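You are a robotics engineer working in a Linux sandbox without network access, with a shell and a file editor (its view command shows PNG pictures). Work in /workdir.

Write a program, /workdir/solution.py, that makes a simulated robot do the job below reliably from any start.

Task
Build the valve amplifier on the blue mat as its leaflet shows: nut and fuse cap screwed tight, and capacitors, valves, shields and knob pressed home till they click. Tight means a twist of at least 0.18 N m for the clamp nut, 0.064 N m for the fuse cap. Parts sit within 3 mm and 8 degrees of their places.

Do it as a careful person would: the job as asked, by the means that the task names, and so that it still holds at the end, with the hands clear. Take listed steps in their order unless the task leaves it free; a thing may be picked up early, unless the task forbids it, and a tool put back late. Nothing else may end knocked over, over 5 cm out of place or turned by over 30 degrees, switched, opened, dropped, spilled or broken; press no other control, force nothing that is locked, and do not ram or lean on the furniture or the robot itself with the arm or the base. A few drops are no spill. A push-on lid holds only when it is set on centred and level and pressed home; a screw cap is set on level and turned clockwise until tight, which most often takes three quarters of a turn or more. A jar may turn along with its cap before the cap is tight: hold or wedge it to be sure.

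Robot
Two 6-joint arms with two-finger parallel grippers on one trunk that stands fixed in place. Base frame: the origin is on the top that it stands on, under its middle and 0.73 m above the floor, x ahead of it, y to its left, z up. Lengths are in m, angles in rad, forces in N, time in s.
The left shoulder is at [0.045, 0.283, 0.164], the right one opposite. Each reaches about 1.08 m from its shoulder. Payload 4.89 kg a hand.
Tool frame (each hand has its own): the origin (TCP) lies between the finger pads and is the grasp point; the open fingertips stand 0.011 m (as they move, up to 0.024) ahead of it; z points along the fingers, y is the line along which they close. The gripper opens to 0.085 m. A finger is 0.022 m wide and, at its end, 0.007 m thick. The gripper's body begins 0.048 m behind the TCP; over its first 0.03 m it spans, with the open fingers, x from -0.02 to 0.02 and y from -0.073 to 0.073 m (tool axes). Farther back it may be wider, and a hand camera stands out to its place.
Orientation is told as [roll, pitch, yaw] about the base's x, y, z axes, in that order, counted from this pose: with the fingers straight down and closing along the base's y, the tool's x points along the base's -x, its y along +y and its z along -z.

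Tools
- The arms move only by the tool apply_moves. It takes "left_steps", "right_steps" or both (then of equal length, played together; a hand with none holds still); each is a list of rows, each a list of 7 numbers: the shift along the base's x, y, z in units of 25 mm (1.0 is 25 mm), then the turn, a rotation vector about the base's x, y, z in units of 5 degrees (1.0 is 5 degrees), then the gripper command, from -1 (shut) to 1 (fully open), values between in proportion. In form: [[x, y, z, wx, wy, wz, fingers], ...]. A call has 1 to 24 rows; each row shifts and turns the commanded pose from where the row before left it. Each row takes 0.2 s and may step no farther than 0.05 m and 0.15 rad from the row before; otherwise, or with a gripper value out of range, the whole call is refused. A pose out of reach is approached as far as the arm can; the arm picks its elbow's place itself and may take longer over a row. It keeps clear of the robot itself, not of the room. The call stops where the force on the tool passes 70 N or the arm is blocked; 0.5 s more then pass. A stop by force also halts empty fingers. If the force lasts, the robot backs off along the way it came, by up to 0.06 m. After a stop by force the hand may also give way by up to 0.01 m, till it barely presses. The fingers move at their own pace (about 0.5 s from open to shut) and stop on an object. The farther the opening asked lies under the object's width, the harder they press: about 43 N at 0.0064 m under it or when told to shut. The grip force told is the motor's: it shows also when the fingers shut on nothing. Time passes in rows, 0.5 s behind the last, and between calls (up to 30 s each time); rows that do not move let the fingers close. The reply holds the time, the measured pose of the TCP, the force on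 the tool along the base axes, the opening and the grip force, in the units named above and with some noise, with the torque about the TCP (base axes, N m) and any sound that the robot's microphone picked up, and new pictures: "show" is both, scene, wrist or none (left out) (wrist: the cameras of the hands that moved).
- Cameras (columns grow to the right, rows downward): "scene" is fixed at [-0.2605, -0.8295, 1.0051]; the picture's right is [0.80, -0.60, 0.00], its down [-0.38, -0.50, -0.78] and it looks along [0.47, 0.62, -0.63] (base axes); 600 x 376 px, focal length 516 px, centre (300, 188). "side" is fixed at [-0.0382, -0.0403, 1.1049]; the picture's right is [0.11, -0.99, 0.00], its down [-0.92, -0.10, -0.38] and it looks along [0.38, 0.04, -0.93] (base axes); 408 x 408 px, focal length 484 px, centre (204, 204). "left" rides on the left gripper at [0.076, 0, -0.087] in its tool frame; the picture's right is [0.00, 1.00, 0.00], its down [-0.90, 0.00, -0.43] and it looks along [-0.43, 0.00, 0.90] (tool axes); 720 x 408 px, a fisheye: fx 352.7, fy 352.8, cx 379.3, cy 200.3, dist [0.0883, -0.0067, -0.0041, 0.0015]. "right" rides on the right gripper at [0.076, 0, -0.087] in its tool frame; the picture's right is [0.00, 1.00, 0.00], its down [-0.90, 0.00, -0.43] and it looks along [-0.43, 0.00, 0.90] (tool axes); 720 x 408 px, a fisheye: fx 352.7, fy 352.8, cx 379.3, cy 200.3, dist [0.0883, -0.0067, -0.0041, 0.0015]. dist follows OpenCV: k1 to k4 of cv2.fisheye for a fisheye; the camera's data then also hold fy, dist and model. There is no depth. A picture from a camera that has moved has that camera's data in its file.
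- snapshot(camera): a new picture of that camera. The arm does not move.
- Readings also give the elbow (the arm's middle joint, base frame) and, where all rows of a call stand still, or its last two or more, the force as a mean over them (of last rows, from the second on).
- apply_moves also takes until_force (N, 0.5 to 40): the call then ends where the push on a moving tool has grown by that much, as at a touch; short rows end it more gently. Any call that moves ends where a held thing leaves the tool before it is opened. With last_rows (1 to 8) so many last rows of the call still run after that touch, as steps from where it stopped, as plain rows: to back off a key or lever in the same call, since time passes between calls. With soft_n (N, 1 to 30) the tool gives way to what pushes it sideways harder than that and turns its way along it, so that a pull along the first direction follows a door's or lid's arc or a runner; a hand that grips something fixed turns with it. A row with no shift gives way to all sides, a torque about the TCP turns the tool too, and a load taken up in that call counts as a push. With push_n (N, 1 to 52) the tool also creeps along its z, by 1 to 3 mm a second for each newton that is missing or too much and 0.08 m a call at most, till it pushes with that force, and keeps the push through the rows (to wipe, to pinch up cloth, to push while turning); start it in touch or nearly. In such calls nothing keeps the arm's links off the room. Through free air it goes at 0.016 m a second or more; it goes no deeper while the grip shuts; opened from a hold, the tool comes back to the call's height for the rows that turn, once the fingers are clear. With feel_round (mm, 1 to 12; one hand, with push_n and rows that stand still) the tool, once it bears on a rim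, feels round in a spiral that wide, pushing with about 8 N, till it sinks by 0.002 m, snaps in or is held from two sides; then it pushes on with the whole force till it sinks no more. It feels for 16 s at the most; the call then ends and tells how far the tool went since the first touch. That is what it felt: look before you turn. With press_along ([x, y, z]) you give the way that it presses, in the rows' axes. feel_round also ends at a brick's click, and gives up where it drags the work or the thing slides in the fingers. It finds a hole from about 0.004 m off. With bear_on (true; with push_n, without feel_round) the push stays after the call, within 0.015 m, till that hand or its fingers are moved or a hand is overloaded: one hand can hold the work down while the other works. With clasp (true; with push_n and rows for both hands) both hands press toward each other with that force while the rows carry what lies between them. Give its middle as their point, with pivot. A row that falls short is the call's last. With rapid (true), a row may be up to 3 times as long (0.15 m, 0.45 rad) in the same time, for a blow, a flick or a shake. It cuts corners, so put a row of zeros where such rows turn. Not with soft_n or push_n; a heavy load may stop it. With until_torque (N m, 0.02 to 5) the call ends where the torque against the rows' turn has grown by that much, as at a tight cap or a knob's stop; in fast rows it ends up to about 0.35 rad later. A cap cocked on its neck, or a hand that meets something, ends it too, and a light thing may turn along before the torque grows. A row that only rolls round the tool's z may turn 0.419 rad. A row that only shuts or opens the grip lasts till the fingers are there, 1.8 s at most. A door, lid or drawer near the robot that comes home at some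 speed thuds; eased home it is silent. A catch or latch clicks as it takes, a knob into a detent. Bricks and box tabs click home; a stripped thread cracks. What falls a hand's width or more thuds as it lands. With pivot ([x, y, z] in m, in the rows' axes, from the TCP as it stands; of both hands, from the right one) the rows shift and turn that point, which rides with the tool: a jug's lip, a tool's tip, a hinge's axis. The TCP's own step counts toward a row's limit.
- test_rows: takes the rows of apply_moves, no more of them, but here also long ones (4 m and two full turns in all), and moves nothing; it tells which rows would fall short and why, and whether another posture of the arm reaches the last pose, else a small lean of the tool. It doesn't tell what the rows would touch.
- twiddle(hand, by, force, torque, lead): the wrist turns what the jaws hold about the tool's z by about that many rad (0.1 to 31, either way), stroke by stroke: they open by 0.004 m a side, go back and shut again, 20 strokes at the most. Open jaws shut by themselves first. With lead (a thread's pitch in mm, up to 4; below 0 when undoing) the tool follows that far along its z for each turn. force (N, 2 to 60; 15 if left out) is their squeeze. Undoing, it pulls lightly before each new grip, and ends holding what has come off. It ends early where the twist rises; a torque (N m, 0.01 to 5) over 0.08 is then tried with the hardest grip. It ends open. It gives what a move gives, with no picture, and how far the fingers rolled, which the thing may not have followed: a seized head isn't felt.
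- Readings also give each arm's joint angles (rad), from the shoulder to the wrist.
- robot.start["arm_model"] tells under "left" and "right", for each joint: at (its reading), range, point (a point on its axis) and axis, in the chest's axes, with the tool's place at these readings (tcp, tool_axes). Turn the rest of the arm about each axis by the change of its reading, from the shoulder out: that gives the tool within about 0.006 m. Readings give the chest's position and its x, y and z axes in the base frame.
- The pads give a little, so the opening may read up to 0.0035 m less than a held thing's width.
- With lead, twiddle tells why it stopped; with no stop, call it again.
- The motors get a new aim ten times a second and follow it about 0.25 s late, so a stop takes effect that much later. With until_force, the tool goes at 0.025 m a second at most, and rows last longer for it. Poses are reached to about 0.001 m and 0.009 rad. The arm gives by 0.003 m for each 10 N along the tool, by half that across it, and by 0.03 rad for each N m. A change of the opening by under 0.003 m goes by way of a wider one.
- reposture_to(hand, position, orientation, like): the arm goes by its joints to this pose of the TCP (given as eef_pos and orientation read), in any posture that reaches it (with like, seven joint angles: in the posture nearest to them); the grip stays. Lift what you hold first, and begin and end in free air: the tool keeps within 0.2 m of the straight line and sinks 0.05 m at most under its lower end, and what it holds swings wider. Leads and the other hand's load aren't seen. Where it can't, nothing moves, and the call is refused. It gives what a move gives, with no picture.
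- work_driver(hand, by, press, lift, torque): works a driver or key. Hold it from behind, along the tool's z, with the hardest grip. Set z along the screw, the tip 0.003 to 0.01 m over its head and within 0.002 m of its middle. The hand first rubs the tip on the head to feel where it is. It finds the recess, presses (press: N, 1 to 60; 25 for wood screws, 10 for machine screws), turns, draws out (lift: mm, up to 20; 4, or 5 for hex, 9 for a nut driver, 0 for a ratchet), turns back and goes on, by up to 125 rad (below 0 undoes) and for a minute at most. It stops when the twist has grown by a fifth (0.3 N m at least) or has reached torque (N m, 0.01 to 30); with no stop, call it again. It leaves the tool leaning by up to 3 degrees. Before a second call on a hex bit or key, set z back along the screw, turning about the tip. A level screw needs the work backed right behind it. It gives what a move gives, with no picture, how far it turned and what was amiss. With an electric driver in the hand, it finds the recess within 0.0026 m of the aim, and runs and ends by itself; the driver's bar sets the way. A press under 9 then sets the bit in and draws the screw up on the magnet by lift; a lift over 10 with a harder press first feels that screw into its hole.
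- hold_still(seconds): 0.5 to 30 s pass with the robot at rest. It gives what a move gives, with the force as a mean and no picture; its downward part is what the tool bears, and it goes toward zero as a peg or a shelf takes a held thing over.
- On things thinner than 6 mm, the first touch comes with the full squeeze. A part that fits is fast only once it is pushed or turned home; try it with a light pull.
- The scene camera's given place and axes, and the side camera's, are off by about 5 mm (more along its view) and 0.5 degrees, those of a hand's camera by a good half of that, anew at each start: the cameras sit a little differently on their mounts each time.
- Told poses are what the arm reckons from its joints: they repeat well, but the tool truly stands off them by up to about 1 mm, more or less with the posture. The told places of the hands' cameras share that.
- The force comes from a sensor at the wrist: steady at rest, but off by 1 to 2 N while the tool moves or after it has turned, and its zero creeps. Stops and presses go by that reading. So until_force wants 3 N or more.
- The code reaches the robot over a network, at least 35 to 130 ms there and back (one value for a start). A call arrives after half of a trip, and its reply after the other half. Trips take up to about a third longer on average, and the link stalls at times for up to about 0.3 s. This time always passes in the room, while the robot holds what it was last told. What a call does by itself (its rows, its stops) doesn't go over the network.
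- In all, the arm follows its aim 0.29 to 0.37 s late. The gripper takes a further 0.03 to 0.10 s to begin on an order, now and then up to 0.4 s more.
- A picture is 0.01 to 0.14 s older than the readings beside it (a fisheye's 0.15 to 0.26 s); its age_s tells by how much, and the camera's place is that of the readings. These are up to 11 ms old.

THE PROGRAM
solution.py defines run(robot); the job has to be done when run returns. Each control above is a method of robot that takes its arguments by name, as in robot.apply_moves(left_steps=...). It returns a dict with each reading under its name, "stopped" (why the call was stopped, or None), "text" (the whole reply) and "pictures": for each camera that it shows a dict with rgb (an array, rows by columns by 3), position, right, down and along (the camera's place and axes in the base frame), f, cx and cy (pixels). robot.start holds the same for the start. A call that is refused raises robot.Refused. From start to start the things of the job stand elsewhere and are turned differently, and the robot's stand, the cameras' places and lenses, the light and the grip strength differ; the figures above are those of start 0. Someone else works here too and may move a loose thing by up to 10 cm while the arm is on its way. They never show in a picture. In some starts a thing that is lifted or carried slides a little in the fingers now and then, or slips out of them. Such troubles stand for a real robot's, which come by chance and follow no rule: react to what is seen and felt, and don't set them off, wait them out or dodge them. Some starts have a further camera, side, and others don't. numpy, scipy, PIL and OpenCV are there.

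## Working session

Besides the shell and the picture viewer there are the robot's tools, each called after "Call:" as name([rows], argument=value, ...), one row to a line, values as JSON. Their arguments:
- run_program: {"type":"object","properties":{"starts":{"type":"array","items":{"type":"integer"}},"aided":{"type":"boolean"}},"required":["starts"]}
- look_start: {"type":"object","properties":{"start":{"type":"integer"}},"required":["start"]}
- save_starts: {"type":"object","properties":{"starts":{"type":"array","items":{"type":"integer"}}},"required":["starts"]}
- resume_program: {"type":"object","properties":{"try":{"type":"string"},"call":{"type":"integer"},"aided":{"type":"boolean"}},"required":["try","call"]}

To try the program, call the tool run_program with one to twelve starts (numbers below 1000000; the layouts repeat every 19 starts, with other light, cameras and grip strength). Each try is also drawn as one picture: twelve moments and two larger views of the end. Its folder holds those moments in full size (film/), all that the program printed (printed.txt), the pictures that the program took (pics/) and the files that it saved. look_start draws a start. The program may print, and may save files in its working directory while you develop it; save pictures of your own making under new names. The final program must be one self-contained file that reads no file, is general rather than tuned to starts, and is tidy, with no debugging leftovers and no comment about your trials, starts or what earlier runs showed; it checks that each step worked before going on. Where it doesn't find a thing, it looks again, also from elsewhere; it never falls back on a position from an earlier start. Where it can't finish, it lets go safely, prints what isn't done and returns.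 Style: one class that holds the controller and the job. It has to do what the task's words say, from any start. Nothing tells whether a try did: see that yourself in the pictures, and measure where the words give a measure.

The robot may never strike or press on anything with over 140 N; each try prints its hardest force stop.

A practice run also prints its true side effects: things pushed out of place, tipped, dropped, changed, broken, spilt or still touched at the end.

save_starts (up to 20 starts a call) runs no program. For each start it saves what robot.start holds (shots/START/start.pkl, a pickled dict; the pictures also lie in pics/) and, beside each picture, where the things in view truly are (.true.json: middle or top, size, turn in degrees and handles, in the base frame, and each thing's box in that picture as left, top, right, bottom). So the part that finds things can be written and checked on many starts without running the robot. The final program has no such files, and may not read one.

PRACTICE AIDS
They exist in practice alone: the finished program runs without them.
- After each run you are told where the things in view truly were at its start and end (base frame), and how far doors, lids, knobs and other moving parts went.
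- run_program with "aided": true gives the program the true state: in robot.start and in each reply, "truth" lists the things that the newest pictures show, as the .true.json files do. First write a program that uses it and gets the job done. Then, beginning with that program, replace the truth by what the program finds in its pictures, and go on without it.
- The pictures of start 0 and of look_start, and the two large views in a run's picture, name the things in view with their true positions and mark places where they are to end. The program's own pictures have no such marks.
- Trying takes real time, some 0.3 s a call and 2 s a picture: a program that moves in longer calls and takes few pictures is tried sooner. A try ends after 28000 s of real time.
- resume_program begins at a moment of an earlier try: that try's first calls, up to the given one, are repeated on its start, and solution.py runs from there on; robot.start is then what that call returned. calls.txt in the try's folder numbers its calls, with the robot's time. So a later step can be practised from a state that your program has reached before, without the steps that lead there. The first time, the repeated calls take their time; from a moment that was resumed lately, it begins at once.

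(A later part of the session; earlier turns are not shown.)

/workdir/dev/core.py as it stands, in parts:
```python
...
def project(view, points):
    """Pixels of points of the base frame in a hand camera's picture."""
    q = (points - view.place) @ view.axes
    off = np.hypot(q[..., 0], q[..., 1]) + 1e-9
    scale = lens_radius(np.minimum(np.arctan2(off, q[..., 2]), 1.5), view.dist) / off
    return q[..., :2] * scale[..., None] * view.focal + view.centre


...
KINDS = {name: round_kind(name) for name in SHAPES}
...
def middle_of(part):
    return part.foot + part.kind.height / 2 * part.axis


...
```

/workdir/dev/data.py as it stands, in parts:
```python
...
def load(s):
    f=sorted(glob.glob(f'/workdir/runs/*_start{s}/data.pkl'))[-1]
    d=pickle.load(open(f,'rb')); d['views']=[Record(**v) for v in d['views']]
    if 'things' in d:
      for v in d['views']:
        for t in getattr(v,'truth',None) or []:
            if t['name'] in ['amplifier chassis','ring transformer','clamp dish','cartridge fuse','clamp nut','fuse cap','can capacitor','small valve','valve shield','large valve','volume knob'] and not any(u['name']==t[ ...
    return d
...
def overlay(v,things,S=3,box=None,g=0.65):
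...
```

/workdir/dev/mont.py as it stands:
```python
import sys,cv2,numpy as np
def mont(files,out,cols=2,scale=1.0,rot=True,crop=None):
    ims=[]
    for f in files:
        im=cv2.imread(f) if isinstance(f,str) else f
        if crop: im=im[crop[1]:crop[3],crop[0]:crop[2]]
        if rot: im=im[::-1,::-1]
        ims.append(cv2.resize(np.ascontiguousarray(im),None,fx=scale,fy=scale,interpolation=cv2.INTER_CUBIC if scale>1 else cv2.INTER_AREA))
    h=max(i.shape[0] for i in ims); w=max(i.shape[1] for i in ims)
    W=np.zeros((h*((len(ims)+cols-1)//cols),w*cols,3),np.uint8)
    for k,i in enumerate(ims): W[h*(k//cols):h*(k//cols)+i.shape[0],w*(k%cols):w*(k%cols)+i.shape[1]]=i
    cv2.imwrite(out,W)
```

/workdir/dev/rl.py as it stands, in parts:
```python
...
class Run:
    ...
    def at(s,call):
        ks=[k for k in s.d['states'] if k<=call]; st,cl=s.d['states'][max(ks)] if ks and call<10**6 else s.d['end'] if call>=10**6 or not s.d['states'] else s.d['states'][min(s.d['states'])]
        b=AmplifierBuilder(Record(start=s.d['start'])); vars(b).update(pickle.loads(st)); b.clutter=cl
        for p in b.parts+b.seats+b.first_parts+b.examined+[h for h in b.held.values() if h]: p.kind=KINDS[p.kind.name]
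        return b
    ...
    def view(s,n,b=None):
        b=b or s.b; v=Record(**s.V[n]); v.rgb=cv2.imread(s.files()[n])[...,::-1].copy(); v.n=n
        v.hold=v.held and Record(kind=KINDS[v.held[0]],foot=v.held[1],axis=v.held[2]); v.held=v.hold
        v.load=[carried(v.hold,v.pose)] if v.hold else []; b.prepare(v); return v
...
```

```bash
cd /workdir/dev; sed -n 1,72p src/20_vision.py; cat src/40_find.py
```

```text
def round_kind(name):
    """A round thing's size, and the points by which it is known in a picture.

    Points are [toward the camera, sideways, along the axis]. For each slant of
    the line of sight, a table tells which of them the thing itself hides.
    """
    tubes = SHAPES[name]

    def paint_at(points):
        out, z = np.hypot(points[..., 0], points[..., 1]), points[..., 2]
        found = np.full(z.shape, -1)
        for outer, inner, low, high, paint in tubes:
            bulge = np.sqrt(np.clip(1 - ((z - low) / (high - low)) ** 2, 0, 1)) if inner < 0 else 1
            if paint != "glass":
                found[(out < outer * bulge) & (out >= inner) & (z >= low) & (z < high)] = list(PAINTS).index(paint)
        return found

    def seen(points):
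        slants = np.linspace(0, np.pi, 37)
        sight = np.stack([np.sin(slants), 0 * slants, np.cos(slants)], -1)
        line = np.arange(0.8, 60, 0.8)[:, None, None, None] * sight[:, None] + np.array(points)
        return (paint_at(line) >= 0).sum(0) < 1

    edges, spots, domes = [], [], []
    rings = {(r, z) for outer, inner, low, high, paint in tubes if inner >= 0 and paint != "glass"
             for r in (outer, inner) for z in (low, high) if r > 0}
    for r, z in sorted(rings):
        a, b, c, d = paint_at(np.array([[r + dr, 0, z + dz] for dr in (-0.2, 0.2) for dz in (-0.2, 0.2)]))
        if (a, b) != (c, d) and (a, c) != (b, d):
            count = 2 * int(np.clip(r, 5, 14))
            for out in heading((np.arange(count) + 0.5) * 2 * np.pi / count):
                edges.append((r * out + z * UP, np.cross(UP, out) * 2 * np.pi * r / count))
    for outer, inner, low, high, paint in tubes:
        if inner < 0:
            domes.append((outer * MM, low * MM, (high - low) * MM))
            spots.append((0, 0, high - 0.2))
            continue
        count = int(np.ceil((high - low) / 4.5))
        for z in low + (np.arange(count) + 0.5) * (high - low) / count:
            faint = 0.4 if paint == "glass" else 1.0
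            edges += [((0, side * outer, z), faint * (high - low) / count * UP) for side in (-1, 1)]
        if paint != "glass":
            count = round((high - low) / 9)
            spots += [(outer - 0.2) * heading(angle) + (low + (k + 0.5) * (high - low) / count) * UP
                      for k in range(count) for angle in (-0.7, 0.0, 0.7)]
            if outer - inner > 3:
                spots += [(outer + inner) / 2 * heading(k * np.pi / 2) + z * UP
                          for k in range(4) for z in (low + 0.2, high - 0.2)]
    points, tangents = np.array(edges, float).swapaxes(0, 1)
    spots = np.array(spots)
    paints = np.array(list(PAINTS.values()))[paint_at(spots)]
    return Record(name=name, radius=max(t[0] for t in tubes) * MM, height=max(t[3] for t in tubes) * MM,
                  wall=max(t[0] + t[1] for t in tubes) / 2 * MM,
                  points=points * MM, tangents=tangents * MM, points_seen=seen(points), domes=domes,
                  spots=spots * MM, spots_seen=seen(spots), paint=(paints[:, 0], paints[:, 1]))


KINDS = {name: round_kind(name) for name in SHAPES}


def facing(kind, feet, axes, camera):
    """Frames (as rows) of round things, turned toward the camera, and the slant of its line of sight."""
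    sight = unit(camera - feet - kind.height / 2 * axes)
    sideways = unit(np.cross(axes, sight + 1e-7))
    slant = np.arccos(np.clip((sight * axes).sum(-1), -1, 1))
    return np.stack([np.cross(sideways, axes), sideways, axes], -2), slant


def slant_row(slant):
    return np.rint(slant * 36 / np.pi).astype(int)

    def fit(self, views, things, leeways, reaches=(4, 3, 2, 1.2, 1.2), calibrate=()):
        """Moves things until their outlines lie on the pictures' edges, and gives the moved copies.

        A thing's leeway is the likely error of its place and turn, as six numbers or as a matrix
        whose columns are the ways it may move. Reaches are in mm, one for each round.
        The cameras of the hands in calibrate are adjusted along with the things: how each sits
        on its mount, and how far the arm swayed from its told pose in each view.
        """
        bases = [np.diag(leeway) if np.ndim(leeway) == 1 else leeway for leeway in leeways]
        first, size = 6 * len(things), len(CAMERA_LEEWAY)
        mounts = {hand: first + size * k + np.arange(size) for k, hand in enumerate(calibrate)}
        sways = first + size * len(calibrate) + np.arange(6 * len(views) * bool(calibrate)).reshape(-1, 6)
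        gone = np.concatenate([np.zeros(first)] + [self.mount[hand] / CAMERA_LEEWAY for hand in calibrate]
                              + [view.sway / SWAY_LEEWAY for view in views[:len(sways)]])
        for reach in reaches:
            matches = []
            for (n, view), (k, thing) in itertools.product(enumerate(views), enumerate(things)):
                match = edge_offsets(view, thing, reach * MM)
                rows = np.zeros((len(match.points), len(gone)))
                turning = np.cross(match.points - thing.foot, match.slopes)
                rows[:, 6 * k:6 * k + 6] = np.hstack([match.slopes, turning]) @ bases[k]
                if view.hand in calibrate:
                    slopes = camera_slopes(view, match)
                    rows[:, mounts[view.hand]] = slopes * CAMERA_LEEWAY
                    rows[:, sways[n]] = slopes[:, :6] * SWAY_LEEWAY
                matches.append((rows, match.offsets, match.worth, match.span))
            rows, offsets, worth, span = (np.concatenate(column) for column in zip(*matches))
            step = np.zeros(len(gone))
            for tolerance in (0.6, 0.4, 0.3, 0.3):
                weighted = rows.T * worth / (1 + ((offsets - rows @ step) / (tolerance * span)) ** 2) ** 2
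                step = np.linalg.solve(weighted @ rows + np.eye(len(gone)), weighted @ offsets - gone)
            gone += step
            changes = [basis @ part for basis, part in zip(bases, step[:first].reshape(-1, 6))]
            things = [moved(thing, change[:3], Rotation.from_rotvec(change[3:]).as_matrix())
                      for thing, change in zip(things, changes)]
            for hand in calibrate:
                self.mount[hand] = gone[mounts[hand]] * CAMERA_LEEWAY
            for view, columns in zip(views, sways):
                view.sway = gone[columns] * SWAY_LEEWAY
            for view in views:
                self.aim(view)
        return things

    def paint_map(self, views, points, paint):
        """How much each point looks like this paint, over the views that show it."""
        total, count = np.zeros(points.shape[:-1]), np.full(points.shape[:-1], 0.2)
        for view in views:
            pixels, shown = in_sight(view, points)
            total += shown * likeness(view, pixels, PAINTS[paint])
            count += shown
        return total / count

    def match_flat(self, views, height, paint, pattern, yaws):
        """Where a level pattern of one paint lies best: its middle and its axes."""
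        cell = 0.004
        places = level_grid((-0.3, -0.7), (0.9, 0.8), cell, height)
        found = self.paint_map(views, places, paint).astype(np.float32)
        offsets = level_grid((-0.32, -0.32), (0.321, 0.321), cell, 0.0)
        best = None
        for yaw in yaws:
            x, y, _ = np.moveaxis(np.abs(offsets @ yawed(yaw)), -1, 0)
            merit = cv2.filter2D(found, -1, pattern(x, y).astype(np.float32), borderType=cv2.BORDER_CONSTANT)
            if best is None or merit.max() > best[0]:
                best = merit.max(), places.reshape(-1, 3)[merit.argmax()] * [1, 1, 0], yawed(yaw)
        return best[1:]

    def balance_white(self, views):
        """Takes the bare bench beside the mat as each camera's measure of colour and lightness."""
        places = level_grid((0.0, -0.3), (0.5, 0.5), 0.01, 0.0)
        if self.mat is not None:
            x, y, _ = np.moveaxis((places - self.mat.foot) @ self.mat.axes, -1, 0)
            places = places[(x < -MAT_HALF[0]) | (y > MAT_HALF[1])]
        for hand in {view.hand for view in views}:
            tints = []
            for view in views:
                if view.hand == hand:
                    pixels, shown = in_sight(view, places)
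                    tints.append(sample(view.tint, pixels)[shown])
            tints = np.concatenate(tints)
            warmth = tints[:, 0]
            self.white[hand][:] = np.median(tints[np.abs(warmth - np.percentile(warmth, 75)) < 0.1], axis=0)

    def find_mat(self, views):
        def pattern(x, y):
            beyond = np.maximum(x - MAT_HALF[0], y - MAT_HALF[1])
            return np.clip(-beyond / 0.002, -1, 1) * (np.abs(beyond) < 0.03)

        foot, axes = self.match_flat(views, MAT_TOP, "mat", pattern, np.radians(np.arange(-20, 21, 2)))
        mat = Record(foot=foot, axes=axes, edges=[rectangle_outline(-MAT_HALF, MAT_HALF, MAT_TOP, 0.012)], fixtures=[])
        mat, = self.fit(views, [mat], [FLAT_LEEWAY], (8, 5, 3))
        self.mat = mat if outline_score(views, mat) > LIKELY else None
        return self.mat is not None

    def find_chassis(self, views):
        """Finds the chassis by its wooden cheeks, and tells its front from its back by its fixtures."""
        def pattern(x, y):
            beyond = np.maximum(np.abs(x - 0.135) - 0.006, y - CHASSIS_HALF[1])
            return np.clip(0.5 - beyond / 0.004, 0, 1) - 0.25 * (beyond < 0.02)

        foot, axes = self.match_flat(views, MAT_TOP + CHEEK_TOP, "wood", pattern, np.radians(np.arange(0, 180, 2)))
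        cheek = np.array([PLATE_HALF[0], -CHASSIS_HALF[1]])
        points, tangents = rectangle_outline(-PLATE_HALF, PLATE_HALF, PLATE_TOP)
        lengthwise = tangents[:, 1] == 0
        edges = [rectangle_outline(cheek, CHASSIS_HALF, CHEEK_TOP), rectangle_outline(-CHASSIS_HALF, -cheek, CHEEK_TOP),
                 (points[lengthwise], tangents[lengthwise])]
        fixtures = FIXTURES + [seat.fixture for seat in self.seats if seat.done]
        return self.either_way(views, Record(foot=foot + MAT_TOP * UP, axes=axes, edges=edges, fixtures=fixtures))

    def find_rack(self, views):
        def pattern(x, y):
            beyond = np.maximum(x - RACK_HALF[0], y - RACK_HALF[1])
            return np.clip(-beyond / 0.002, -1, 1) * (beyond < 0.02)

        foot, axes = self.match_flat(views, MAT_TOP + RACK_TOP, "white", pattern, np.radians(np.arange(0, 180, 2)))
        edges = [rectangle_outline(-RACK_HALF, RACK_HALF, RACK_TOP)]
        edges += [circle_outline([x * MM, 0, RACK_TOP], radius * MM) for x, radius in RACK_HOLES]
        return self.either_way(views, Record(foot=foot + MAT_TOP * UP, axes=axes, edges=edges, fixtures=[]))

    def either_way(self, views, flat):
        """Fits a flat thing as it is and turned end for end, and gives the better."""
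        guesses = self.fit(views, [flat, moved(flat, 0.0, yawed(np.pi))], [FLAT_LEEWAY] * 2, (8, 6, 4, 2))
        return max(guesses, key=lambda guess: outline_score(views, guess))

    def on_ground(self, places):
        """These places, set down on what lies there: the bench, a mat, the rack or the chassis."""
        places = np.array(places, float)
        x, y, _ = np.moveaxis((places - self.mat.foot) @ self.mat.axes, -1, 0)
        height = MAT_TOP * ((np.abs(x) < MAT_HALF[0]) & (y < MAT_HALF[1]))
        for thing, half, top in ((self.rack, RACK_HALF, RACK_TOP), (self.chassis, CHASSIS_HALF, PLATE_TOP)):
            over = (np.abs((places - thing.foot) @ thing.axes)[..., :2] < half).all(-1)
            height = np.where(over, thing.foot[2] + top, height)
        places[..., 2] = height
        return places

    def busyness(self, views, places):
        """How much it looks as though some small thing stood at each of these places."""
        points = places + 0.008 * UP
        total, weight = np.zeros(points.shape[:-1]), np.full(points.shape[:-1], 2.5)
        for view in views:
            pixels, shown = in_sight(view, points)
            share = shown / np.linalg.norm(points - view.place, axis=-1) ** 3
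            total += share * sample(view.busy, pixels)
            weight += share
        return total / weight

    def settle(self, views, part, reaches=(4, 3, 2, 1.2)):
        """A copy of a resting part, fitted to the pictures, with its score.

        It is taken to stand or lie level, unless it fits clearly better when it may lean.
        """
        def fitted(guess, sink, tip):
            guess, = self.fit(views, [guess], [np.array([0.005, 0.005, sink, tip, tip, 0.2])], reaches)
            if guess.kind.name in EITHER_WAY_UP and guess.axis[2] < -0.2:
                guess = upended(guess)
            guess.score = score_of(views, guess)
            return guess

        level = fitted(part, 0.0003, 0.001)
        if len(views) < 2 or level.score < LIKELY / 2:
            return level
        free = fitted(level, 0.002, 0.15)
        return free if free.score > level.score + 0.04 else level

    def search(self, views, kind, places, tilts, count, before=()):
        """The likeliest poses of a part that rests over one of these places with one of these tilts.

        What the views before show just as well does not count.
        """
        def merit(chunk, stride):
            now, then = (resemblance(some, kind, feet[chunk], axes[chunk], "broad", stride) for some in (views, before))
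            return now - np.maximum(then, 0)

        feet = resting_foot(kind, places[:, None], leaning(tilts)).reshape(-1, 3)
        axes = np.tile(leaning(tilts), (len(places), 1))
        for stride, keep in ((7, 200 * count), (1, 100 * count)):
            merits = [merit(slice(k, k + 2000), stride) for k in range(0, len(feet) + 1, 2000)]
            best = np.argsort(-np.concatenate(merits))[:keep]
            feet, axes = feet[best], axes[best]
        found = []
        while len(feet) and len(found) < count:
            found.append(self.settle(views, Record(kind=kind, foot=feet[0], axis=axes[0])))
            apart = (np.linalg.norm(feet - feet[0], axis=1) > 0.01) | (axes @ axes[0] < 0.8)
            feet, axes = feet[apart], axes[apart]
        return found

    def place_of(self, seat):
        """A seat's part as it stands when it is home."""
        return mounted(self.chassis, seat.fixture)

    def open_seats(self, kind):
        return [seat for seat in self.seats if seat.kind is kind and not seat.done]

    def is_vacant(self, part):
        """Whether nothing that is known takes up a part's room; it may enclose what is on its own seat."""
        points = body_points(part)
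        gap = np.minimum.reduce([box_gap(points, *slab(self.chassis, CHASSIS_HALF, PLATE_TOP)), mast_gap(points),
                                 self.room_gap(points) + 0.005])
        if (gap < 0).mean() > 0.12 or any(overlap(part, other) for other in self.parts):
            return False
        if any(level_distance(self.place_of(seat).foot, part.foot) < 0.007 for seat in self.open_seats(part.kind)):
            return True
        return (all(share_within(mounted(self.chassis, fixture), part) < 0.3 for fixture in FIXTURES)
                and not any(overlap(part, self.place_of(seat)) for seat in self.seats if seat.done))

    def wanted(self, kind):
        """How many parts of this kind should be lying about."""
        return len(self.open_seats(kind)) - sum(hold.kind is kind for hold in self.held.values() if hold)

    def missing(self, kind):
        return self.wanted(kind) - sum(part.kind is kind for part in self.parts)

    def admit(self, guesses, least):
        """Takes those guesses for parts that score well enough, as long as such parts are missing."""
        for part in sorted(guesses, key=lambda guess: -guess.score):
            if part.score > least and self.missing(part.kind) > 0 and self.is_vacant(part):
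                self.parts.append(part)

    def forget(self, part):
        self.parts = [other for other in self.parts if other is not part]

    def is_known(self, part):
        return any(other is part for other in self.parts)

    def busy_places(self, views, middle, half, cell, least):
        """Places around a middle where there seems to be something that is not known yet."""
        places = self.on_ground(level_grid(middle[:2] - half, middle[:2] + half, cell, 0.0)).reshape(-1, 3)
        places = places[(self.room_gap(places) > -0.01) & (self.busyness(views, places) > least)]
        return places[self.things_gap(places + 0.008 * UP) > 0.004]

    def racked_fuse(self):
        foot = self.rack.foot + self.rack.axes @ [RACK_HOLES[0][0] * MM, 0.0, RACK_FLOOR]
        return Record(kind=KINDS["fuse"], foot=foot, axis=UP, score=SURE)

    def lacking(self):
        return [kind for kind in KINDS.values() if self.missing(kind) > 0]

    def take_stock(self, views):
        """Finds the loose parts anew: those that stand, and those that still are as they were."""
        earlier = [part for part in self.parts if part.kind.name != "fuse" or not self.fuse_in_rack]
        for part in earlier:
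            part.score = score_of(views, part)
        self.parts = [self.racked_fuse()] if self.fuse_in_rack else []
        places = self.busy_places(views, self.mat.foot, BENCH_HALF, 0.003, 0.16)
        standing = [part for kind in self.lacking() for part in self.search(views, kind, places, [0], 6)]
        self.admit(earlier + [part for part in standing if part.score > SURE], FAINT)
        self.shade(views, self.known())
        self.note_clutter(views)

    def note_clutter(self, views):
        places = self.busy_places(views, self.mat.foot, BENCH_HALF, 0.004, 0.3) + 0.012 * UP
        self.clutter = KDTree(np.vstack([places[self.things_gap(places) > 0.011], -UP]))

    def backdrop(self, kind):
        """The first survey's pictures, if every part of this kind was found in them."""
        complete = sum(part.kind is kind for part in self.first_parts) == sum(seat.kind is kind for seat in self.seats)
        return self.first_views if complete else []

    def discounted(self, guess):
        """A guess with its score lowered by what the first survey shows of it where no such part was."""
        if not any(part.kind is guess.kind and overlap(part, guess) for part in self.first_parts):
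            guess.score -= max(score_of(self.backdrop(guess.kind), guess) - 0.05, 0.0)
        return guess

    def guess_at(self, views, kind):
        """Where a part may be that was not seen standing, the likeliest first.

        It is likelier near where it got lost, on its seat or where it came from, and less likely
        on the next kit's mat or where it has been looked for before.
        """
        places = self.busy_places(views, self.mat.foot, BENCH_HALF, min(kind.radius, 0.004), 0.17)
        beyond = -(places - self.mat.foot) @ self.mat.axes[:, 1] - MAT_HALF[1]
        zones = [(places[beyond < 0.015], TILTS, 20, 0.0), (places[(beyond >= 0.015) & (beyond < 0.15)], TILTS, 20, 0.1)]
        guesses = []
        if kind.name in self.last_seen:
            perches = [self.place_of(seat).foot + height * UP for seat in self.open_seats(kind)
                       for height in np.arange(0, max(self.stack_top(seat), 0) + 0.002, 0.002)]
            zones += [(places[level_distance(places, self.last_seen[kind.name]) < 0.13], FINE_TILTS, 20, -0.08),
                      (places, [0], 6, 0.0), (np.array(perches), (0, 12), 3, -0.08)]
            guesses = [(self.settle(views, part), -0.04) for part in [*self.first_parts, self.racked_fuse()]
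                       if part.kind is kind]
        guesses += [(guess, doubt) for zone, tilts, count, doubt in zones
                    for guess in self.search(views, kind, zone, tilts, count, self.backdrop(kind))]
        ranked = []
        for guess, doubt in guesses:
            looks = sum(other.kind is kind and overlap(guess, other) for other in self.examined)
            ranked.append((self.discounted(guess).score - doubt - 0.06 * looks, guess))
        return [guess for _, guess in sorted(ranked, key=lambda pair: -pair[0]) if self.is_vacant(guess)]

    def look_around(self, place, yaw, distance):
        """Pictures of a place from three sides, as far as the hands can get there."""
        views = []
        for hand in sorted(HANDS, key=lambda hand: INWARD[hand] * place[1]):
            if len(views) < 2 and self.make_room(hand):
                for turn in (0.0, 2.1, 4.2):
                    views += self.look_at(hand, place, yaw + turn, distance)
        return views

    def examine(self, guess):
        """Looks closely at a guessed part, and gives it as it fits best there."""
        self.examined.append(guess)
        views = self.look_around(middle_of(guess), np.arctan2(guess.axis[1], guess.axis[0]) + 0.5, 0.18)
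        return self.refit(views, guess, 0.0) if views else Record(**dict(vars(guess), score=0.0))

    def hunt(self, views, kind):
        """Looks closely at the places where a missing part may be, until it is found."""
        guesses, seen = self.guess_at(views, kind), []
        while guesses and len(seen) < 8 and self.missing(kind) > 0:
            seen.append(self.examine(guesses[0]))
            self.admit(seen, SURE)
            guesses = [guess for guess in guesses if np.linalg.norm(middle_of(guess) - middle_of(guesses[0])) > 0.018]
        self.admit(seen, LIKELY * FAINTNESS.get(kind.name, 1))
        self.note_clutter(views)

    def survey(self, turn=0.0, calibrate=()):
        """Looks over the whole bench with both hands; tells whether the chassis was found."""
        views = []
        for hand, sights in SURVEY.items():
            self.make_room(hand)
            for x, y, yaw in sights:
                views += self.look_at(hand, self.mat.foot + self.mat.axes @ [x, y, 0.0], yaw + turn, 0.34)
        for kind in self.lacking():
            if kind.name in self.last_seen:
                views += self.look_around(self.on_ground(self.last_seen[kind.name]), 1.6 + turn, 0.24)
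        self.balance_white(views)
        self.chassis = None
        self.shade(views)
        self.rack, self.chassis = self.find_rack(views), self.find_chassis(views)
        for hand in calibrate:
            self.make_room(hand)
            for yaw in np.array([1.6, 0.0, -1.6]) + 1.6 * (hand == "right"):
                views += self.look_at(hand, self.chassis.foot + PLATE_TOP * UP, yaw + turn, 0.21)
        self.shade(views)
        corners = self.chassis.foot + (np.array([[1, 1], [1, -1], [-1, 1], [-1, -1]]) * CHASSIS_HALF) @ self.chassis.axes.T[:2]
        level = np.abs((corners - self.mat.foot) @ self.mat.axes)[:, :2] < MAT_HALF + 0.02
        self.chassis, self.mat, self.rack = self.fit(
            views, [self.chassis, self.mat, self.rack], [FLAT_LEEWAY if level.all() else TIPPED_LEEWAY] + [FLAT_LEEWAY] * 2,
            (7, 5, 4, 3, 2, 1.5, 1.2), calibrate)
        if outline_score(views, self.chassis) < LIKELY:
            return False
        self.take_stock(views)
        for kind in self.lacking():
            self.hunt(views, kind)
        if calibrate:
            self.first_views, self.first_parts = views[:11], [copy.copy(part) for part in self.parts]
        return True

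    def find_bench(self):
        """Finds the blue mat, then everything on and around it, and calibrates the hands' cameras."""
        views = []
        for hand in HANDS:
            self.glide(hand, shifted(self.aimed[hand], [-0.02, 0.0, 0.08]))
        for swing in (0.0, 0.3, -0.2):
            views += [self.snap(hand) for hand in HANDS if self.park(hand, swing)]
            self.balance_white(views)
            if self.find_mat(views):
                return any(self.survey(turn, HANDS) for turn in (0.0, 0.6))
        return False

    def refit(self, views, part, trust):
        """The pose in which a part fits close pictures best, near the one that it was thought to have.

        A part whose ends look much alike is turned end for end only on more evidence than this trust.
        """
        self.shade(views, [other for other in self.known() if share_within(other, part) < 0.12])
        middle = middle_of(part)
        places = self.on_ground(level_grid(middle - 0.018, middle + 0.019, 0.003, 0.0)).reshape(-1, 3)
        guesses = [self.settle(views, part), *filter(self.is_vacant, self.search(views, part.kind, places, TILTS, 4))]
        best = max(map(self.discounted, guesses), key=lambda guess: guess.score + 0.04 * (guess.axis @ part.axis))
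        if part.kind.name in ENDS_ALIKE:
            best = max(best, upended(best), key=lambda way: end_evidence(views, way) + trust / 2 * (way.axis @ part.axis))
        return self.discounted(self.settle(views, best))

    def locate(self, views, part):
        """Fits a part to close pictures, and notes what has newly turned up around it; tells whether it is there."""
        self.forget(part)
        self.last_seen[part.kind.name] = middle_of(part)
        seen = self.refit(views, part, 12.0)
        if seen.score < (FAINT + 0.05) * FAINTNESS.get(part.kind.name, 1):
            return False
        vars(part).update(vars(self.settle(views[-1:], seen, (2, 1.2))))
        self.parts.append(part)
        self.shade(views, self.known())
        places = self.busy_places(views[-1:], middle_of(part), 0.08, 0.003, 0.16)
        for kind in KINDS.values():
            if self.wanted(kind) > 0 and kind.name != "fuse":
                for other in self.search(views, kind, places, [0], 2):
                    if other.score > SURE + 0.08 and self.is_vacant(other):
                        self.parts.append(other)
        return True

    def check_chassis(self, view):
        """Fits the chassis to a close picture; tells whether it is still about where it was."""
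        chassis, = self.fit([view], [self.chassis], [NEAR_LEEWAY])
        if outline_score([view], chassis) < LIKELY:
            return False
        self.chassis = chassis
        return True
```

```bash
cd /workdir/dev; cat ex.py u7.py u9.py u1.py t1.py rl.py ed.py
```

```text
from rl import *
import re
def examines(pattern='0[23][2-9]*'):
    out=[]
    for d in sorted(glob.glob('/workdir/runs/'+pattern)):
        if not os.path.exists(d+'/log.pkl'): continue
        for l in open(d+'/log.txt'):
            m=re.match(r'(\d+) \d+ +examine v (\d+) (\d+) ([a-z ]+) \[(.*?)\] (\d+) s(\S+) -> \[(.*?)\] s(\S+)',l)
            if m and int(m.group(3)): out.append(Record(run=os.path.basename(d),call=int(m.group(1)),ns=range(int(m.group(2)),int(m.group(2))+int(m.group(3))),name=m.group(4),foot=np.array(m.group(8).split(),float)*MM,old=float(m.group(9))))
    return out
EXTRA={'033_start127':[dict(name='small valve',centre=[0.385,0.095,0.012],tilt=90)]}
def aim_point(vs):
    A=sum(np.eye(3)-np.outer(v.told_axes[:,2],v.told_axes[:,2]) for v in vs); y=sum((np.eye(3)-np.outer(v.told_axes[:,2],v.told_axes[:,2]))@v.told_place for v in vs)
    return np.linalg.solve(A,y)
def collect(run):
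    R=Run(run); out=[]
    for e in [e for e in E if e.run==run and len(e.ns)>1]:
        b=R.at(e.call); vs=[R.view(n,b) for n in e.ns]; P=aim_point(vs); k=KINDS[e.name]
        if any(o.name==e.name and np.linalg.norm(o.P-P)<0.012 for o in out): continue
        b.parts=[p for p in b.parts if p.kind is not k or np.linalg.norm(middle_of(p)-P)>0.03]
        T=[t for t in (vs[-1].truth or EXTRA.get(run,[])) if TRUE.get(t['name'])==e.name and np.linalg.norm(P-t['centre'])<0.025]
        g=b.refit(vs,Record(kind=k,foot=resting_foot(k,b.on_ground(P),UP),axis=UP),0)
        e.P,e.true,e.foot,e.axis,e.score=P,T and T[0],g.foot,g.axis,g.score; out.append(e)
    return out
if __name__=='__main__':
    E=[e for e in examines() if 'valve' in e.name]
    from multiprocessing import Pool
    out=sum(Pool(2).map(collect,sorted({e.run for e in E}),1),[]); pickle.dump(out,open('ex.pkl','wb'))
    for e in out:
        if e.true: print(e.run,e.name,e.true['tilt'],'%.2f %.2f'%(e.old,e.score),'%.1f'%(1e3*np.linalg.norm(e.foot+KINDS[e.name].height/2*e.axis-e.true['centre'])))
    print('false',sorted(round(float(e.score),2) for e in out if not e.true)[::-1])
from rl import *
R=Run(127); b=R.at(0); b.parts=[]; vs=[R.view(n,b) for n,v in enumerate(R.V[:20]) if 'survey' in v['tag'] and 'examine' not in v['tag']]
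b.shade(vs); b.take_stock(vs); P=np.array([0.385,0.095,0.012]); k=KINDS['small valve']
places=b.on_ground(level_grid(P-0.01,P+0.011,0.004,0)).reshape(-1,3)
print('busy',b.busyness(vs,places).reshape(6,6)); print('gap',b.things_gap(places+0.008*UP).min())
G=b.search(vs,k,places,TILTS,4)
for g in G: print(middle_of(g),g.axis,'%.2f'%g.score,b.is_vacant(g))
g=min(G,key=lambda g:np.linalg.norm(middle_of(g)-P)); print(['%.2f'%score_of([v],g) for v in vs]); print(['%.2f'%outline_score([v],g) for v in vs])
mont([overlay(v,[g],3,(project(v,P),45)) for v in vs],'/workdir/pics/a.png',6,rot=False)
from ex import *
from collections import defaultdict
name=sys.argv[1]; k=KINDS[name]
E=[e for e in pickle.load(open('ex.pkl','rb')) if e.name==name]
keys=['%s r%.1f%s'%(('side',np.hypot(*p[:2])*1e3,'') if t[2] else ('ring',np.hypot(*p[:2])*1e3,' z%.1f'%(p[2]*1e3))) for p,t in zip(k.points,k.tangents)]+['dome']*9
acc=defaultdict(lambda:defaultdict(lambda:np.zeros(2))); tints=defaultdict(list)
def add(tag,vs,p):
    for v in vs:
        px,n,l=traced(v,*outline(p,v.place)); s=edge_support(v.sharp,px,n)
        for key,a,c in zip(keys,s,l): acc[tag][key]+=[a*c,c]
        F,sl=facing(k,p.foot[None],p.axis[None],v.place)
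        for z in (7.5,12,25,39):
            px,sh=in_sight(v,p.foot+(np.array([k.radius*heading(a)+z*MM*UP for a in np.array([-.7,0,.7])]))@F[0])
            if 0.3<sl[0]<2.8: tints[tag,z]+=list((sample(v.tint,px)-v.white)[sh])
for run in sorted({e.run for e in E}):
    R=Run(run); b=R.at(0); S=[R.view(n,b) for n,v in enumerate(R.V[:20]) if 'survey' in v['tag'] and 'examine' not in v['tag']]
    for p in b.parts:
        if p.kind is k: add('standS' if p.axis[2]>.9 else 'lyingS',S,p)
    for e in E:
        p=Record(kind=k,foot=e.foot,axis=e.axis)
        if e.run==run and e.score>0.15 and (e.true and np.linalg.norm(middle_of(p)-e.true['centre'])<.003 or not e.true and e.score<0.35):
            b=R.at(e.call); add('false' if not e.true else 'standC' if e.axis[2]>.9 else 'lyingC',[R.view(n,b) for n in e.ns],p)
print(' '*18,*['%-11s'%t for t in acc])
for key in dict.fromkeys(keys): print('%-18s'%key,*['%.2f (%2.0f%%) '%(a[key][0]/(a[key][1]+1e-9),100*a[key][1]/sum(x[1] for x in a.values())) for a in acc.values()])
for t,v in tints.items(): print(t,np.median(v,0),np.std(v,0))
from rl import *
def one(a):
    s,call,name=a.split(':'); call=int(call); R=Run(s); out=[a]
    k0=min(k for k in R.d['states'] if k>=call); b=R.at(k0)
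    ns=[]
    for n,v in enumerate(R.V):
        if v['call']>call:
            if 'survey' in v['tag'] and 'examine' not in v['tag']: ns.append(n)
            elif ns: break
    vs=[R.view(n,b) for n in ns]; k=KINDS[name]
    T=[t for v in vs for t in v.truth if TRUE.get(t['name'])==name]; t=min(T,key=lambda t:np.linalg.norm(b.last_seen[name]-t['centre'])) if name in b.last_seen else max(T,key=lambda t:t['tilt']); P=np.array(t['centre'])
    if not call: b.parts=[]
    else:
        b0=R.at(0); b.first_parts=b0.parts; b.first_views=[R.view(n,b0) for n,v in enumerate(R.V[:20]) if 'survey' in v['tag']][:11]; b0.shade(b.first_views,b0.known())
    b.shade(vs); b.take_stock(vs); b.examined=[]
    G=b.guess_at(vs,k); out.append('true %s t%d last %s busy %.2f'%(P*1e3,t['tilt'],b.last_seen.get(name),b.busyness(vs,b.on_ground(P)[None])[0]))
    seen=[]
    for g in G:
        if all(np.linalg.norm(middle_of(g)-middle_of(o))>0.018 for o in seen): seen.append(g)
    out.append(' '.join(('*' if np.linalg.norm(middle_of(g)-P)<0.006 else '')+'%.2f'%g.score for g in seen[:14]))
    E=[]
    for n in range(ns[-1]+1,len(R.V)):
        if 'examine' not in R.V[n]['tag']: break
        v=R.V[n]
        if np.linalg.norm(np.cross(P-v['told_place'],v['told_axes'][:,2]))<0.02: E.append(R.view(n,b))
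    best=min(G,key=lambda g:np.linalg.norm(middle_of(g)-P))
    if E: r=b.discounted(b.refit(E[:3],best,0)); out.append('refit %s %s %.2f'%([v.n for v in E],(middle_of(r)-P)*1e3,r.score))
    V=sorted(E[:3]+vs,key=lambda v:np.linalg.norm(v.place-P)+np.linalg.norm(project(v,P)-v.centre)/2000)[:4]
    return '\n  '.join(out),[overlay(v,[best]*(i==0),4,(project(v,P),32)) for i,v in enumerate([V[0]]+V)]
if __name__=='__main__':
    from multiprocessing import Pool
    ims=[]
    for o,i in Pool(2).imap(one,sys.argv[1:]): print(o,flush=True); ims+=i
    mont(ims,'/workdir/pics/a.png',5,rot=False)
from data import *
from multiprocessing import Pool
def job(s):
    d,b,vs=calibrated(s,('survey','chassis')); b.chassis.fixtures=FIXTURES; t0=time.time(); b.take_stock(vs); out=f'{s} {time.time()-t0:.0f}s n{len(b.parts)} min {min(p.score for p in b.parts[1:]):.2f}'
    def err(p):
        t=min((t for t in d['things'] if TRUE.get(t['name'])==p.kind.name),key=lambda t:np.linalg.norm(middle_of(p)-t['centre'])); return np.linalg.norm(middle_of(p)-t['centre'])*1e3
    for p in b.parts:
        if err(p)>3: out+=f' | {p.kind.name} e{err(p):.1f} s{p.score:.2f}'
    for k in b.lacking():
        t0=time.time(); G=b.guess_at(vs,k); out+=f'\n   {k.name} {time.time()-t0:.0f}s '+' '.join('%.2f/%.0f'%(g.score,err(g)) for g in G[:12])
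    return out
for r in Pool(2).imap(job,[int(a) for a in sys.argv[1:]] or STARTS[:-1]): print(r,flush=True)
from data import *
def rundir(r): return sorted(glob.glob(f'/workdir/runs/{r}' if '_' in str(r) else f'/workdir/runs/*_start{r}'))[-1]
class Run:
    def __init__(s,r):
        s.dir=[d for d in sorted(glob.glob(f'/workdir/runs/{r}' if '_' in str(r) else f'/workdir/runs/*_start{r}')) if os.path.exists(d+'/log.pkl')][-1]; s.d=pickle.load(open(s.dir+'/log.pkl','rb')); s.V=s.d['views']; s.b=s.at(10**6)
    def at(s,call):
        ks=[k for k in s.d['states'] if k<=call]; st,cl=s.d['states'][max(ks)] if ks and call<10**6 else s.d['end'] if call>=10**6 or not s.d['states'] else s.d['states'][min(s.d['states'])]
        b=AmplifierBuilder(Record(start=s.d['start'])); vars(b).update(pickle.loads(st)); b.clutter=cl
        for p in b.parts+b.seats+b.first_parts+b.examined+[h for h in b.held.values() if h]: p.kind=KINDS[p.kind.name]
        return b
    def first(s,b):
        b0=s.at(0); b.first_parts=b0.parts; b.first_views=[s.view(n,b0) for n,v in enumerate(s.V[:20]) if 'survey' in v['tag']][:11]; b0.shade(b.first_views,b0.known())
    def view(s,n,b=None):
        b=b or s.b; v=Record(**s.V[n]); v.rgb=cv2.imread(s.files()[n])[...,::-1].copy(); v.n=n
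        v.hold=v.held and Record(kind=KINDS[v.held[0]],foot=v.held[1],axis=v.held[2]); v.held=v.hold
        v.load=[carried(v.hold,v.pose)] if v.hold else []; b.prepare(v); return v
    def files(s):
        F=sorted((f for f in glob.glob(s.dir+'/pics/*.png') if '/000_' not in f),key=lambda f:int(os.path.basename(f).split('_')[0])); assert len(F)>=len(s.V),(len(F),len(s.V)); return F[len(F)-len(s.V):]
def parts_of(v): return [Record(kind=KINDS[n],foot=f,axis=a) for n,f,a in v.parts]
import re,glob
def rep(old,new,count=1):
    hits=[f for f in glob.glob('/workdir/dev/src/*.py') if old in open(f).read()]
    n=sum(open(f).read().count(old) for f in hits)
    assert n==count or (count==0 and n),(n,old)
    for f in hits: s=open(f).read(); open(f,'w').write(s.replace(old,new))
def fn(name,new):
    """replace whole def (function or method) by new text ('' deletes)"""
    hit=0
    for f in glob.glob('/workdir/dev/src/*.py'):
        L=open(f).read().split('\n')
        ind_new=len(new.lstrip('\n'))-len(new.lstrip()) if new.strip() else None
        for i,l in enumerate(L):
            m=re.match(r'( *)def '+name+r'\(',l)
            if m and len(m.group(1))<=4 and (ind_new is None or ind_new==len(m.group(1))):
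                ind=len(m.group(1)); j=i+1
                while j<len(L) and (not L[j].strip() or len(L[j])-len(L[j].lstrip())>ind): j+=1
                if new.strip():
                    while not L[j-1].strip(): j-=1
                L[i:j]=new.strip('\n').split('\n') if new.strip() else []; open(f,'w').write('\n'.join(L)); hit+=1; break
    assert hit==1,(name,hit)
```

```bash
cd /workdir/dev; export OMP_NUM_THREADS=1; cat data.py; time python3 u9.py 'small valve'; time python3 u9.py 'large valve'
```

```text
import sys,glob,pickle,time,os; sys.path.insert(0,'/workdir/dev')
from mont import *
from core import *
def load(s):
    f=sorted(glob.glob(f'/workdir/runs/*_start{s}/data.pkl'))[-1]
    d=pickle.load(open(f,'rb')); d['views']=[Record(**v) for v in d['views']]
    if 'things' in d:
      for v in d['views']:
        for t in getattr(v,'truth',None) or []:
            if t['name'] in ['amplifier chassis','ring transformer','clamp dish','cartridge fuse','clamp nut','fuse cap','can capacitor','small valve','valve shield','large valve','volume knob'] and not any(u['name']==t['name'] and np.linalg.norm(np.subtract(u['centre'],t['centre']))<0.005 for u in d['things']): d['things'].append(t)
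    return d
def bgr(rgb,g=0.65): return np.ascontiguousarray((255*(rgb[...,::-1]/255.)**g).astype('uint8'))
STARTS=[20,21,22,23,24,26,27,28,29,31,32,34,36,37,38]
def plane(view,o,u,v,ur,vr,res,grid=None,gamma=0.6):
    a=np.arange(ur[0],ur[1],res); b=np.arange(vr[1],vr[0],-res)
    P=np.array(o)+a[None,:,None]*np.array(u)+b[:,None,None]*np.array(v)
    uv=project(view,P).astype('f4'); im=bgr(cv2.remap(view.rgb,uv[...,0],uv[...,1],cv2.INTER_CUBIC),gamma)
    if grid:
        ov=im.copy(); xs=np.arange(np.ceil(ur[0]/grid),ur[1]/grid)*grid; ys=np.arange(np.ceil(vr[0]/grid),vr[1]/grid)*grid
        for x in xs: i=int(round((x-ur[0])/res)); cv2.line(ov,(i,0),(i,len(b)),(0,255,0),1)
        for y in ys: i=int(round((vr[1]-y)/res)); cv2.line(ov,(0,i),(len(a),i),(0,255,0),1)
        im=cv2.addWeighted(im,.85,ov,.15,0)
        for x in xs: cv2.putText(im,'%d'%round(x*1000),(int((x-ur[0])/res)+1,len(b)-3),0,.33,(0,255,255))
        for y in ys: cv2.putText(im,'%d'%round(y*1000),(1,int((vr[1]-y)/res)-1),0,.33,(0,255,255))
    return im
np.set_printoptions(precision=2,suppress=True,linewidth=180)
def setup(s):
    d=load(s); b=AmplifierBuilder(Record(start=d['start']))
    for v in d['views']:
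        if not hasattr(v,'told_focal'): v.idle_pose=b.park_pose(OTHER[v.hand],0.0); v.told_focal,v.told_centre,v.told_dist=v.focal,v.centre,np.array(v.dist)
        v.load=[]; b.prepare(v)
    return d,b,lambda *tags:[v for v in d['views'] if v.tag in tags]
def overlay(v,things,S=3,box=None,g=0.65):
    im=bgr(v.rgb,g); x0=y0=0
    if box is not None:
        c,r=box; x0,y0=int(c[0]-r),int(c[1]-r); im=cv2.warpAffine(im,np.float32([[1,0,-x0],[0,1,-y0]]),(2*r,2*r))
    im=cv2.resize(im,None,fx=S,fy=S,interpolation=cv2.INTER_CUBIC)
    for t in things:
        px,n,l=traced(v,*outline(t,v.place))
        for p in px[l>0.3]: cv2.circle(im,tuple(np.rint(((p-[x0,y0])+.5)*S-.5).astype(int).tolist()),1,(0,255,0),-1)
    return im
TRUE={'ring transformer':'transformer','clamp dish':'dish','clamp nut':'nut','cartridge fuse':'fuse','fuse cap':'fuse cap','can capacitor':'capacitor','small valve':'small valve','valve shield':'shield','large valve':'large valve','volume knob':'knob'}
def calibrated(s,tags):
    d=load(s); b=AmplifierBuilder(Record(start=d['start'])); b.mount,b.white,b.chassis,b.mat=pickle.load(open('/workdir/dev/cal.pkl','rb'))[s]
    b.rack=pickle.load(open(f'/workdir/dev/scene{s}.pkl','rb'))[2]; vs=[v for v in d['views'] if v.tag in tags]
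    for v in vs:
        if not hasattr(v,'told_focal'): v.idle_pose=b.park_pose(OTHER[v.hand],0.0); v.told_focal,v.told_centre,v.told_dist=v.focal,v.centre,np.array(v.dist)
        v.load=[]; b.prepare(v)
    return d,b,vs
def true_part(t): return Record(kind=KINDS[TRUE[t['name']]],foot=np.array([*t['centre'][:2],t['foot_top_z'][0]]),axis=UP)
                   standS      lyingS      lyingC      false       standC     
ring r5.5 z15.0    0.63 ( 7%)  0.23 ( 5%)  0.29 ( 4%)  0.10 ( 7%)  0.61 ( 9%) 
ring r5.5 z36.0    0.17 ( 3%)  0.02 ( 5%)  0.15 ( 8%)  -0.07 ( 3%)  0.00 ( 0%) 
ring r9.0 z14.0    0.60 (12%)  0.52 (11%)  0.32 ( 9%)  0.38 (13%)  0.46 (14%) 
ring r9.0 z15.0    0.54 (16%)  0.41 (14%)  0.25 (11%)  0.35 (15%)  0.45 (17%) 
ring r10.3 z5.5    0.64 (12%)  0.50 (16%)  0.16 (12%)  0.43 (14%)  0.53 (14%) 
ring r10.3 z9.5    0.42 (17%)  0.42 (16%)  0.61 (15%)  0.35 (18%)  0.65 (19%) 
side r10.3         0.57 ( 2%)  0.69 ( 3%)  0.66 ( 3%)  0.30 ( 2%)  0.74 ( 1%) 
side r10.2         0.48 ( 7%)  0.48 ( 8%)  0.62 (10%)  0.16 ( 7%)  0.74 ( 6%) 
side r9.0          0.38 ( 1%)  0.53 ( 1%)  0.36 ( 1%)  0.13 ( 0%)  0.35 ( 0%) 
side r5.5          0.49 (10%)  0.23 (11%)  0.50 (15%)  0.13 ( 7%)  0.26 ( 3%) 
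dome               0.57 (13%)  0.45 (11%)  0.70 (12%)  0.08 (15%)  0.63 (16%) 
('standS', 7.5) [-0.14  0.07 -1.03] [0.1  0.04 0.35]
('standS', 12) [-0.02  0.05 -0.92] [0.05 0.03 0.21]
('standS', 25) [-0.03  0.   -0.45] [0.04 0.03 0.3 ]
('standS', 39) [-0.04  0.   -0.55] [0.05 0.02 0.24]
('lyingS', 7.5) [ 0.04  0.09 -0.82] [0.12 0.17 0.39]
('lyingS', 12) [-0.02  0.03 -0.53] [0.13 0.18 0.26]
('lyingS', 25) [-0.04  0.02 -0.32] [0.14 0.16 0.27]
('lyingS', 39) [-0.03  0.01 -0.4 ] [0.08 0.12 0.24]
('lyingC', 7.5) [ 0.09  0.13 -1.23] [0.07 0.05 0.38]
('lyingC', 12) [-0.04  0.02 -0.57] [0.02 0.02 0.26]
('lyingC', 25) [-0.06  0.02 -0.39] [0.03 0.02 0.19]
('lyingC', 39) [-0.05  0.02 -0.48] [0.04 0.02 0.19]
('false', 7.5) [-0.04  0.02 -0.37] [0.2  0.23 0.63]
('false', 12) [-0.02  0.02 -0.35] [0.23 0.28 0.67]
('false', 25) [-0.03  0.01 -0.41] [0.23 0.29 0.7 ]
('false', 39) [-0.04  0.02 -0.43] [0.19 0.22 0.66]
('standC', 7.5) [ 0.01  0.02 -0.98] [0.06 0.05 0.48]
('standC', 12) [-0.01  0.04 -0.85] [0.01 0.02 0.15]
('standC', 25) [-0.01 -0.01 -0.47] [0.01 0.02 0.27]
('standC', 39) [-0.02  0.   -0.58] [0.01 0.02 0.28]
                   standS      false       lyingS      lyingC     
ring r7.8 z29.0    0.61 ( 8%)  0.36 ( 3%)  0.14 ( 3%)  0.19 ( 4%) 
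ring r7.8 z58.0    0.16 ( 1%)  0.03 ( 5%)  0.16 ( 5%)  0.29 ( 7%) 
ring r12.8 z28.0   0.63 (12%)  0.18 (11%)  0.44 (10%)  0.28 ( 8%) 
ring r12.8 z29.0   0.63 (16%)  0.18 (10%)  0.31 (11%)  0.17 (11%) 
ring r14.4 z6.0    0.69 (14%)  0.41 (13%)  0.43 (18%)  0.37 (12%) 
ring r14.4 z23.5   0.52 (17%)  0.14 (12%)  0.45 (12%)  0.58 (14%) 
side r14.4         0.71 ( 7%)  0.19 ( 9%)  0.72 (10%)  0.76 (10%) 
side r14.2         0.63 ( 6%)  0.08 ( 9%)  0.48 ( 8%)  0.61 ( 8%) 
side r12.8         0.49 ( 0%)  -0.00 ( 1%)  0.39 ( 1%)  0.44 ( 1%) 
side r7.8          0.58 ( 8%)  0.10 (15%)  0.46 (14%)  0.51 (15%) 
dome               0.69 (11%)  0.26 (12%)  0.49 ( 9%)  0.67 (10%) 
('standS', 7.5) [-0.03  0.11 -1.26] [0.1 0.1 0.4]
('standS', 12) [ 0.05  0.14 -1.39] [0.09 0.13 0.33]
('standS', 25) [ 0.01  0.06 -0.93] [0.03 0.03 0.22]
('standS', 39) [-0.01 -0.01 -0.41] [0.01 0.02 0.23]
('false', 7.5) [-0.06  0.01 -0.48] [0.14 0.18 0.69]
('false', 12) [-0.06  0.01 -0.35] [0.2  0.25 0.72]
('false', 25) [-0.06  0.   -0.41] [0.13 0.11 0.27]
('false', 39) [-0.06  0.01 -0.44] [0.17 0.2  0.57]
('lyingS', 7.5) [ 0.12  0.14 -0.94] [0.08 0.06 0.43]
('lyingS', 12) [ 0.17  0.16 -1.05] [0.06 0.06 0.44]
('lyingS', 25) [-0.01  0.04 -0.59] [0.03 0.03 0.22]
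('lyingS', 39) [-0.05  0.02 -0.35] [0.03 0.02 0.2 ]
('lyingC', 7.5) [ 0.13  0.13 -1.15] [0.06 0.06 0.35]
('lyingC', 12) [ 0.15  0.12 -1.19] [0.06 0.08 0.35]
('lyingC', 25) [-0.03  0.02 -0.57] [0.02 0.02 0.2 ]
('lyingC', 39) [-0.05  0.02 -0.35] [0.02 0.02 0.16]
real	0m47.010s
user	0m46.611s
sys	0m0.372s

real	0m14.076s
user	0m13.784s
sys	0m0.280s
```

```bash
cd /workdir/dev; export OMP_NUM_THREADS=1; cat > w1.py <<'EOF'
from ex import *
E=[e for e in pickle.load(open('ex.pkl','rb')) if e.true and abs(e.axis[2])<0.9 and e.name=='small valve']
print([(e.run,e.call,round(e.score,2)) for e in E])
ims=[]
for e in E[:3]+E[-1:]:
    R=Run(e.run); b=R.at(e.call); p=Record(kind=KINDS[e.name],foot=e.foot,axis=e.axis)
    for n in e.ns:
        v=R.view(n,b); ims.append(overlay(v,[p] if n==e.ns[0] else [],2,(project(v,middle_of(p)),70)))
mont(ims,'/workdir/pics/a.png',6,rot=False)
EOF
rm -f ../pics/a.png; python3 w1.py
```

```text
[('022_start64', 76, np.float64(0.46)), ('022_start66', 69, np.float64(0.34)), ('022_start67', 69, np.float64(0.47)), ('022_start70', 67, np.float64(0.41)), ('022_start74', 68, np.float64(0.52)), ('023_start84', 330, np.float64(0.45)), ('023_start84', 1251, np.float64(0.45)), ('024_start102', 93, np.float64(0.48)), ('024_start104', 82, np.float64(0.36)), ('024_start105', 72, np.float64(0.41)), ('024_start105', 391, np.float64(0.38)), ('033_start127', 70, np.float64(0.27)), ('033_start127', 980, np.float64(0.21))]
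```

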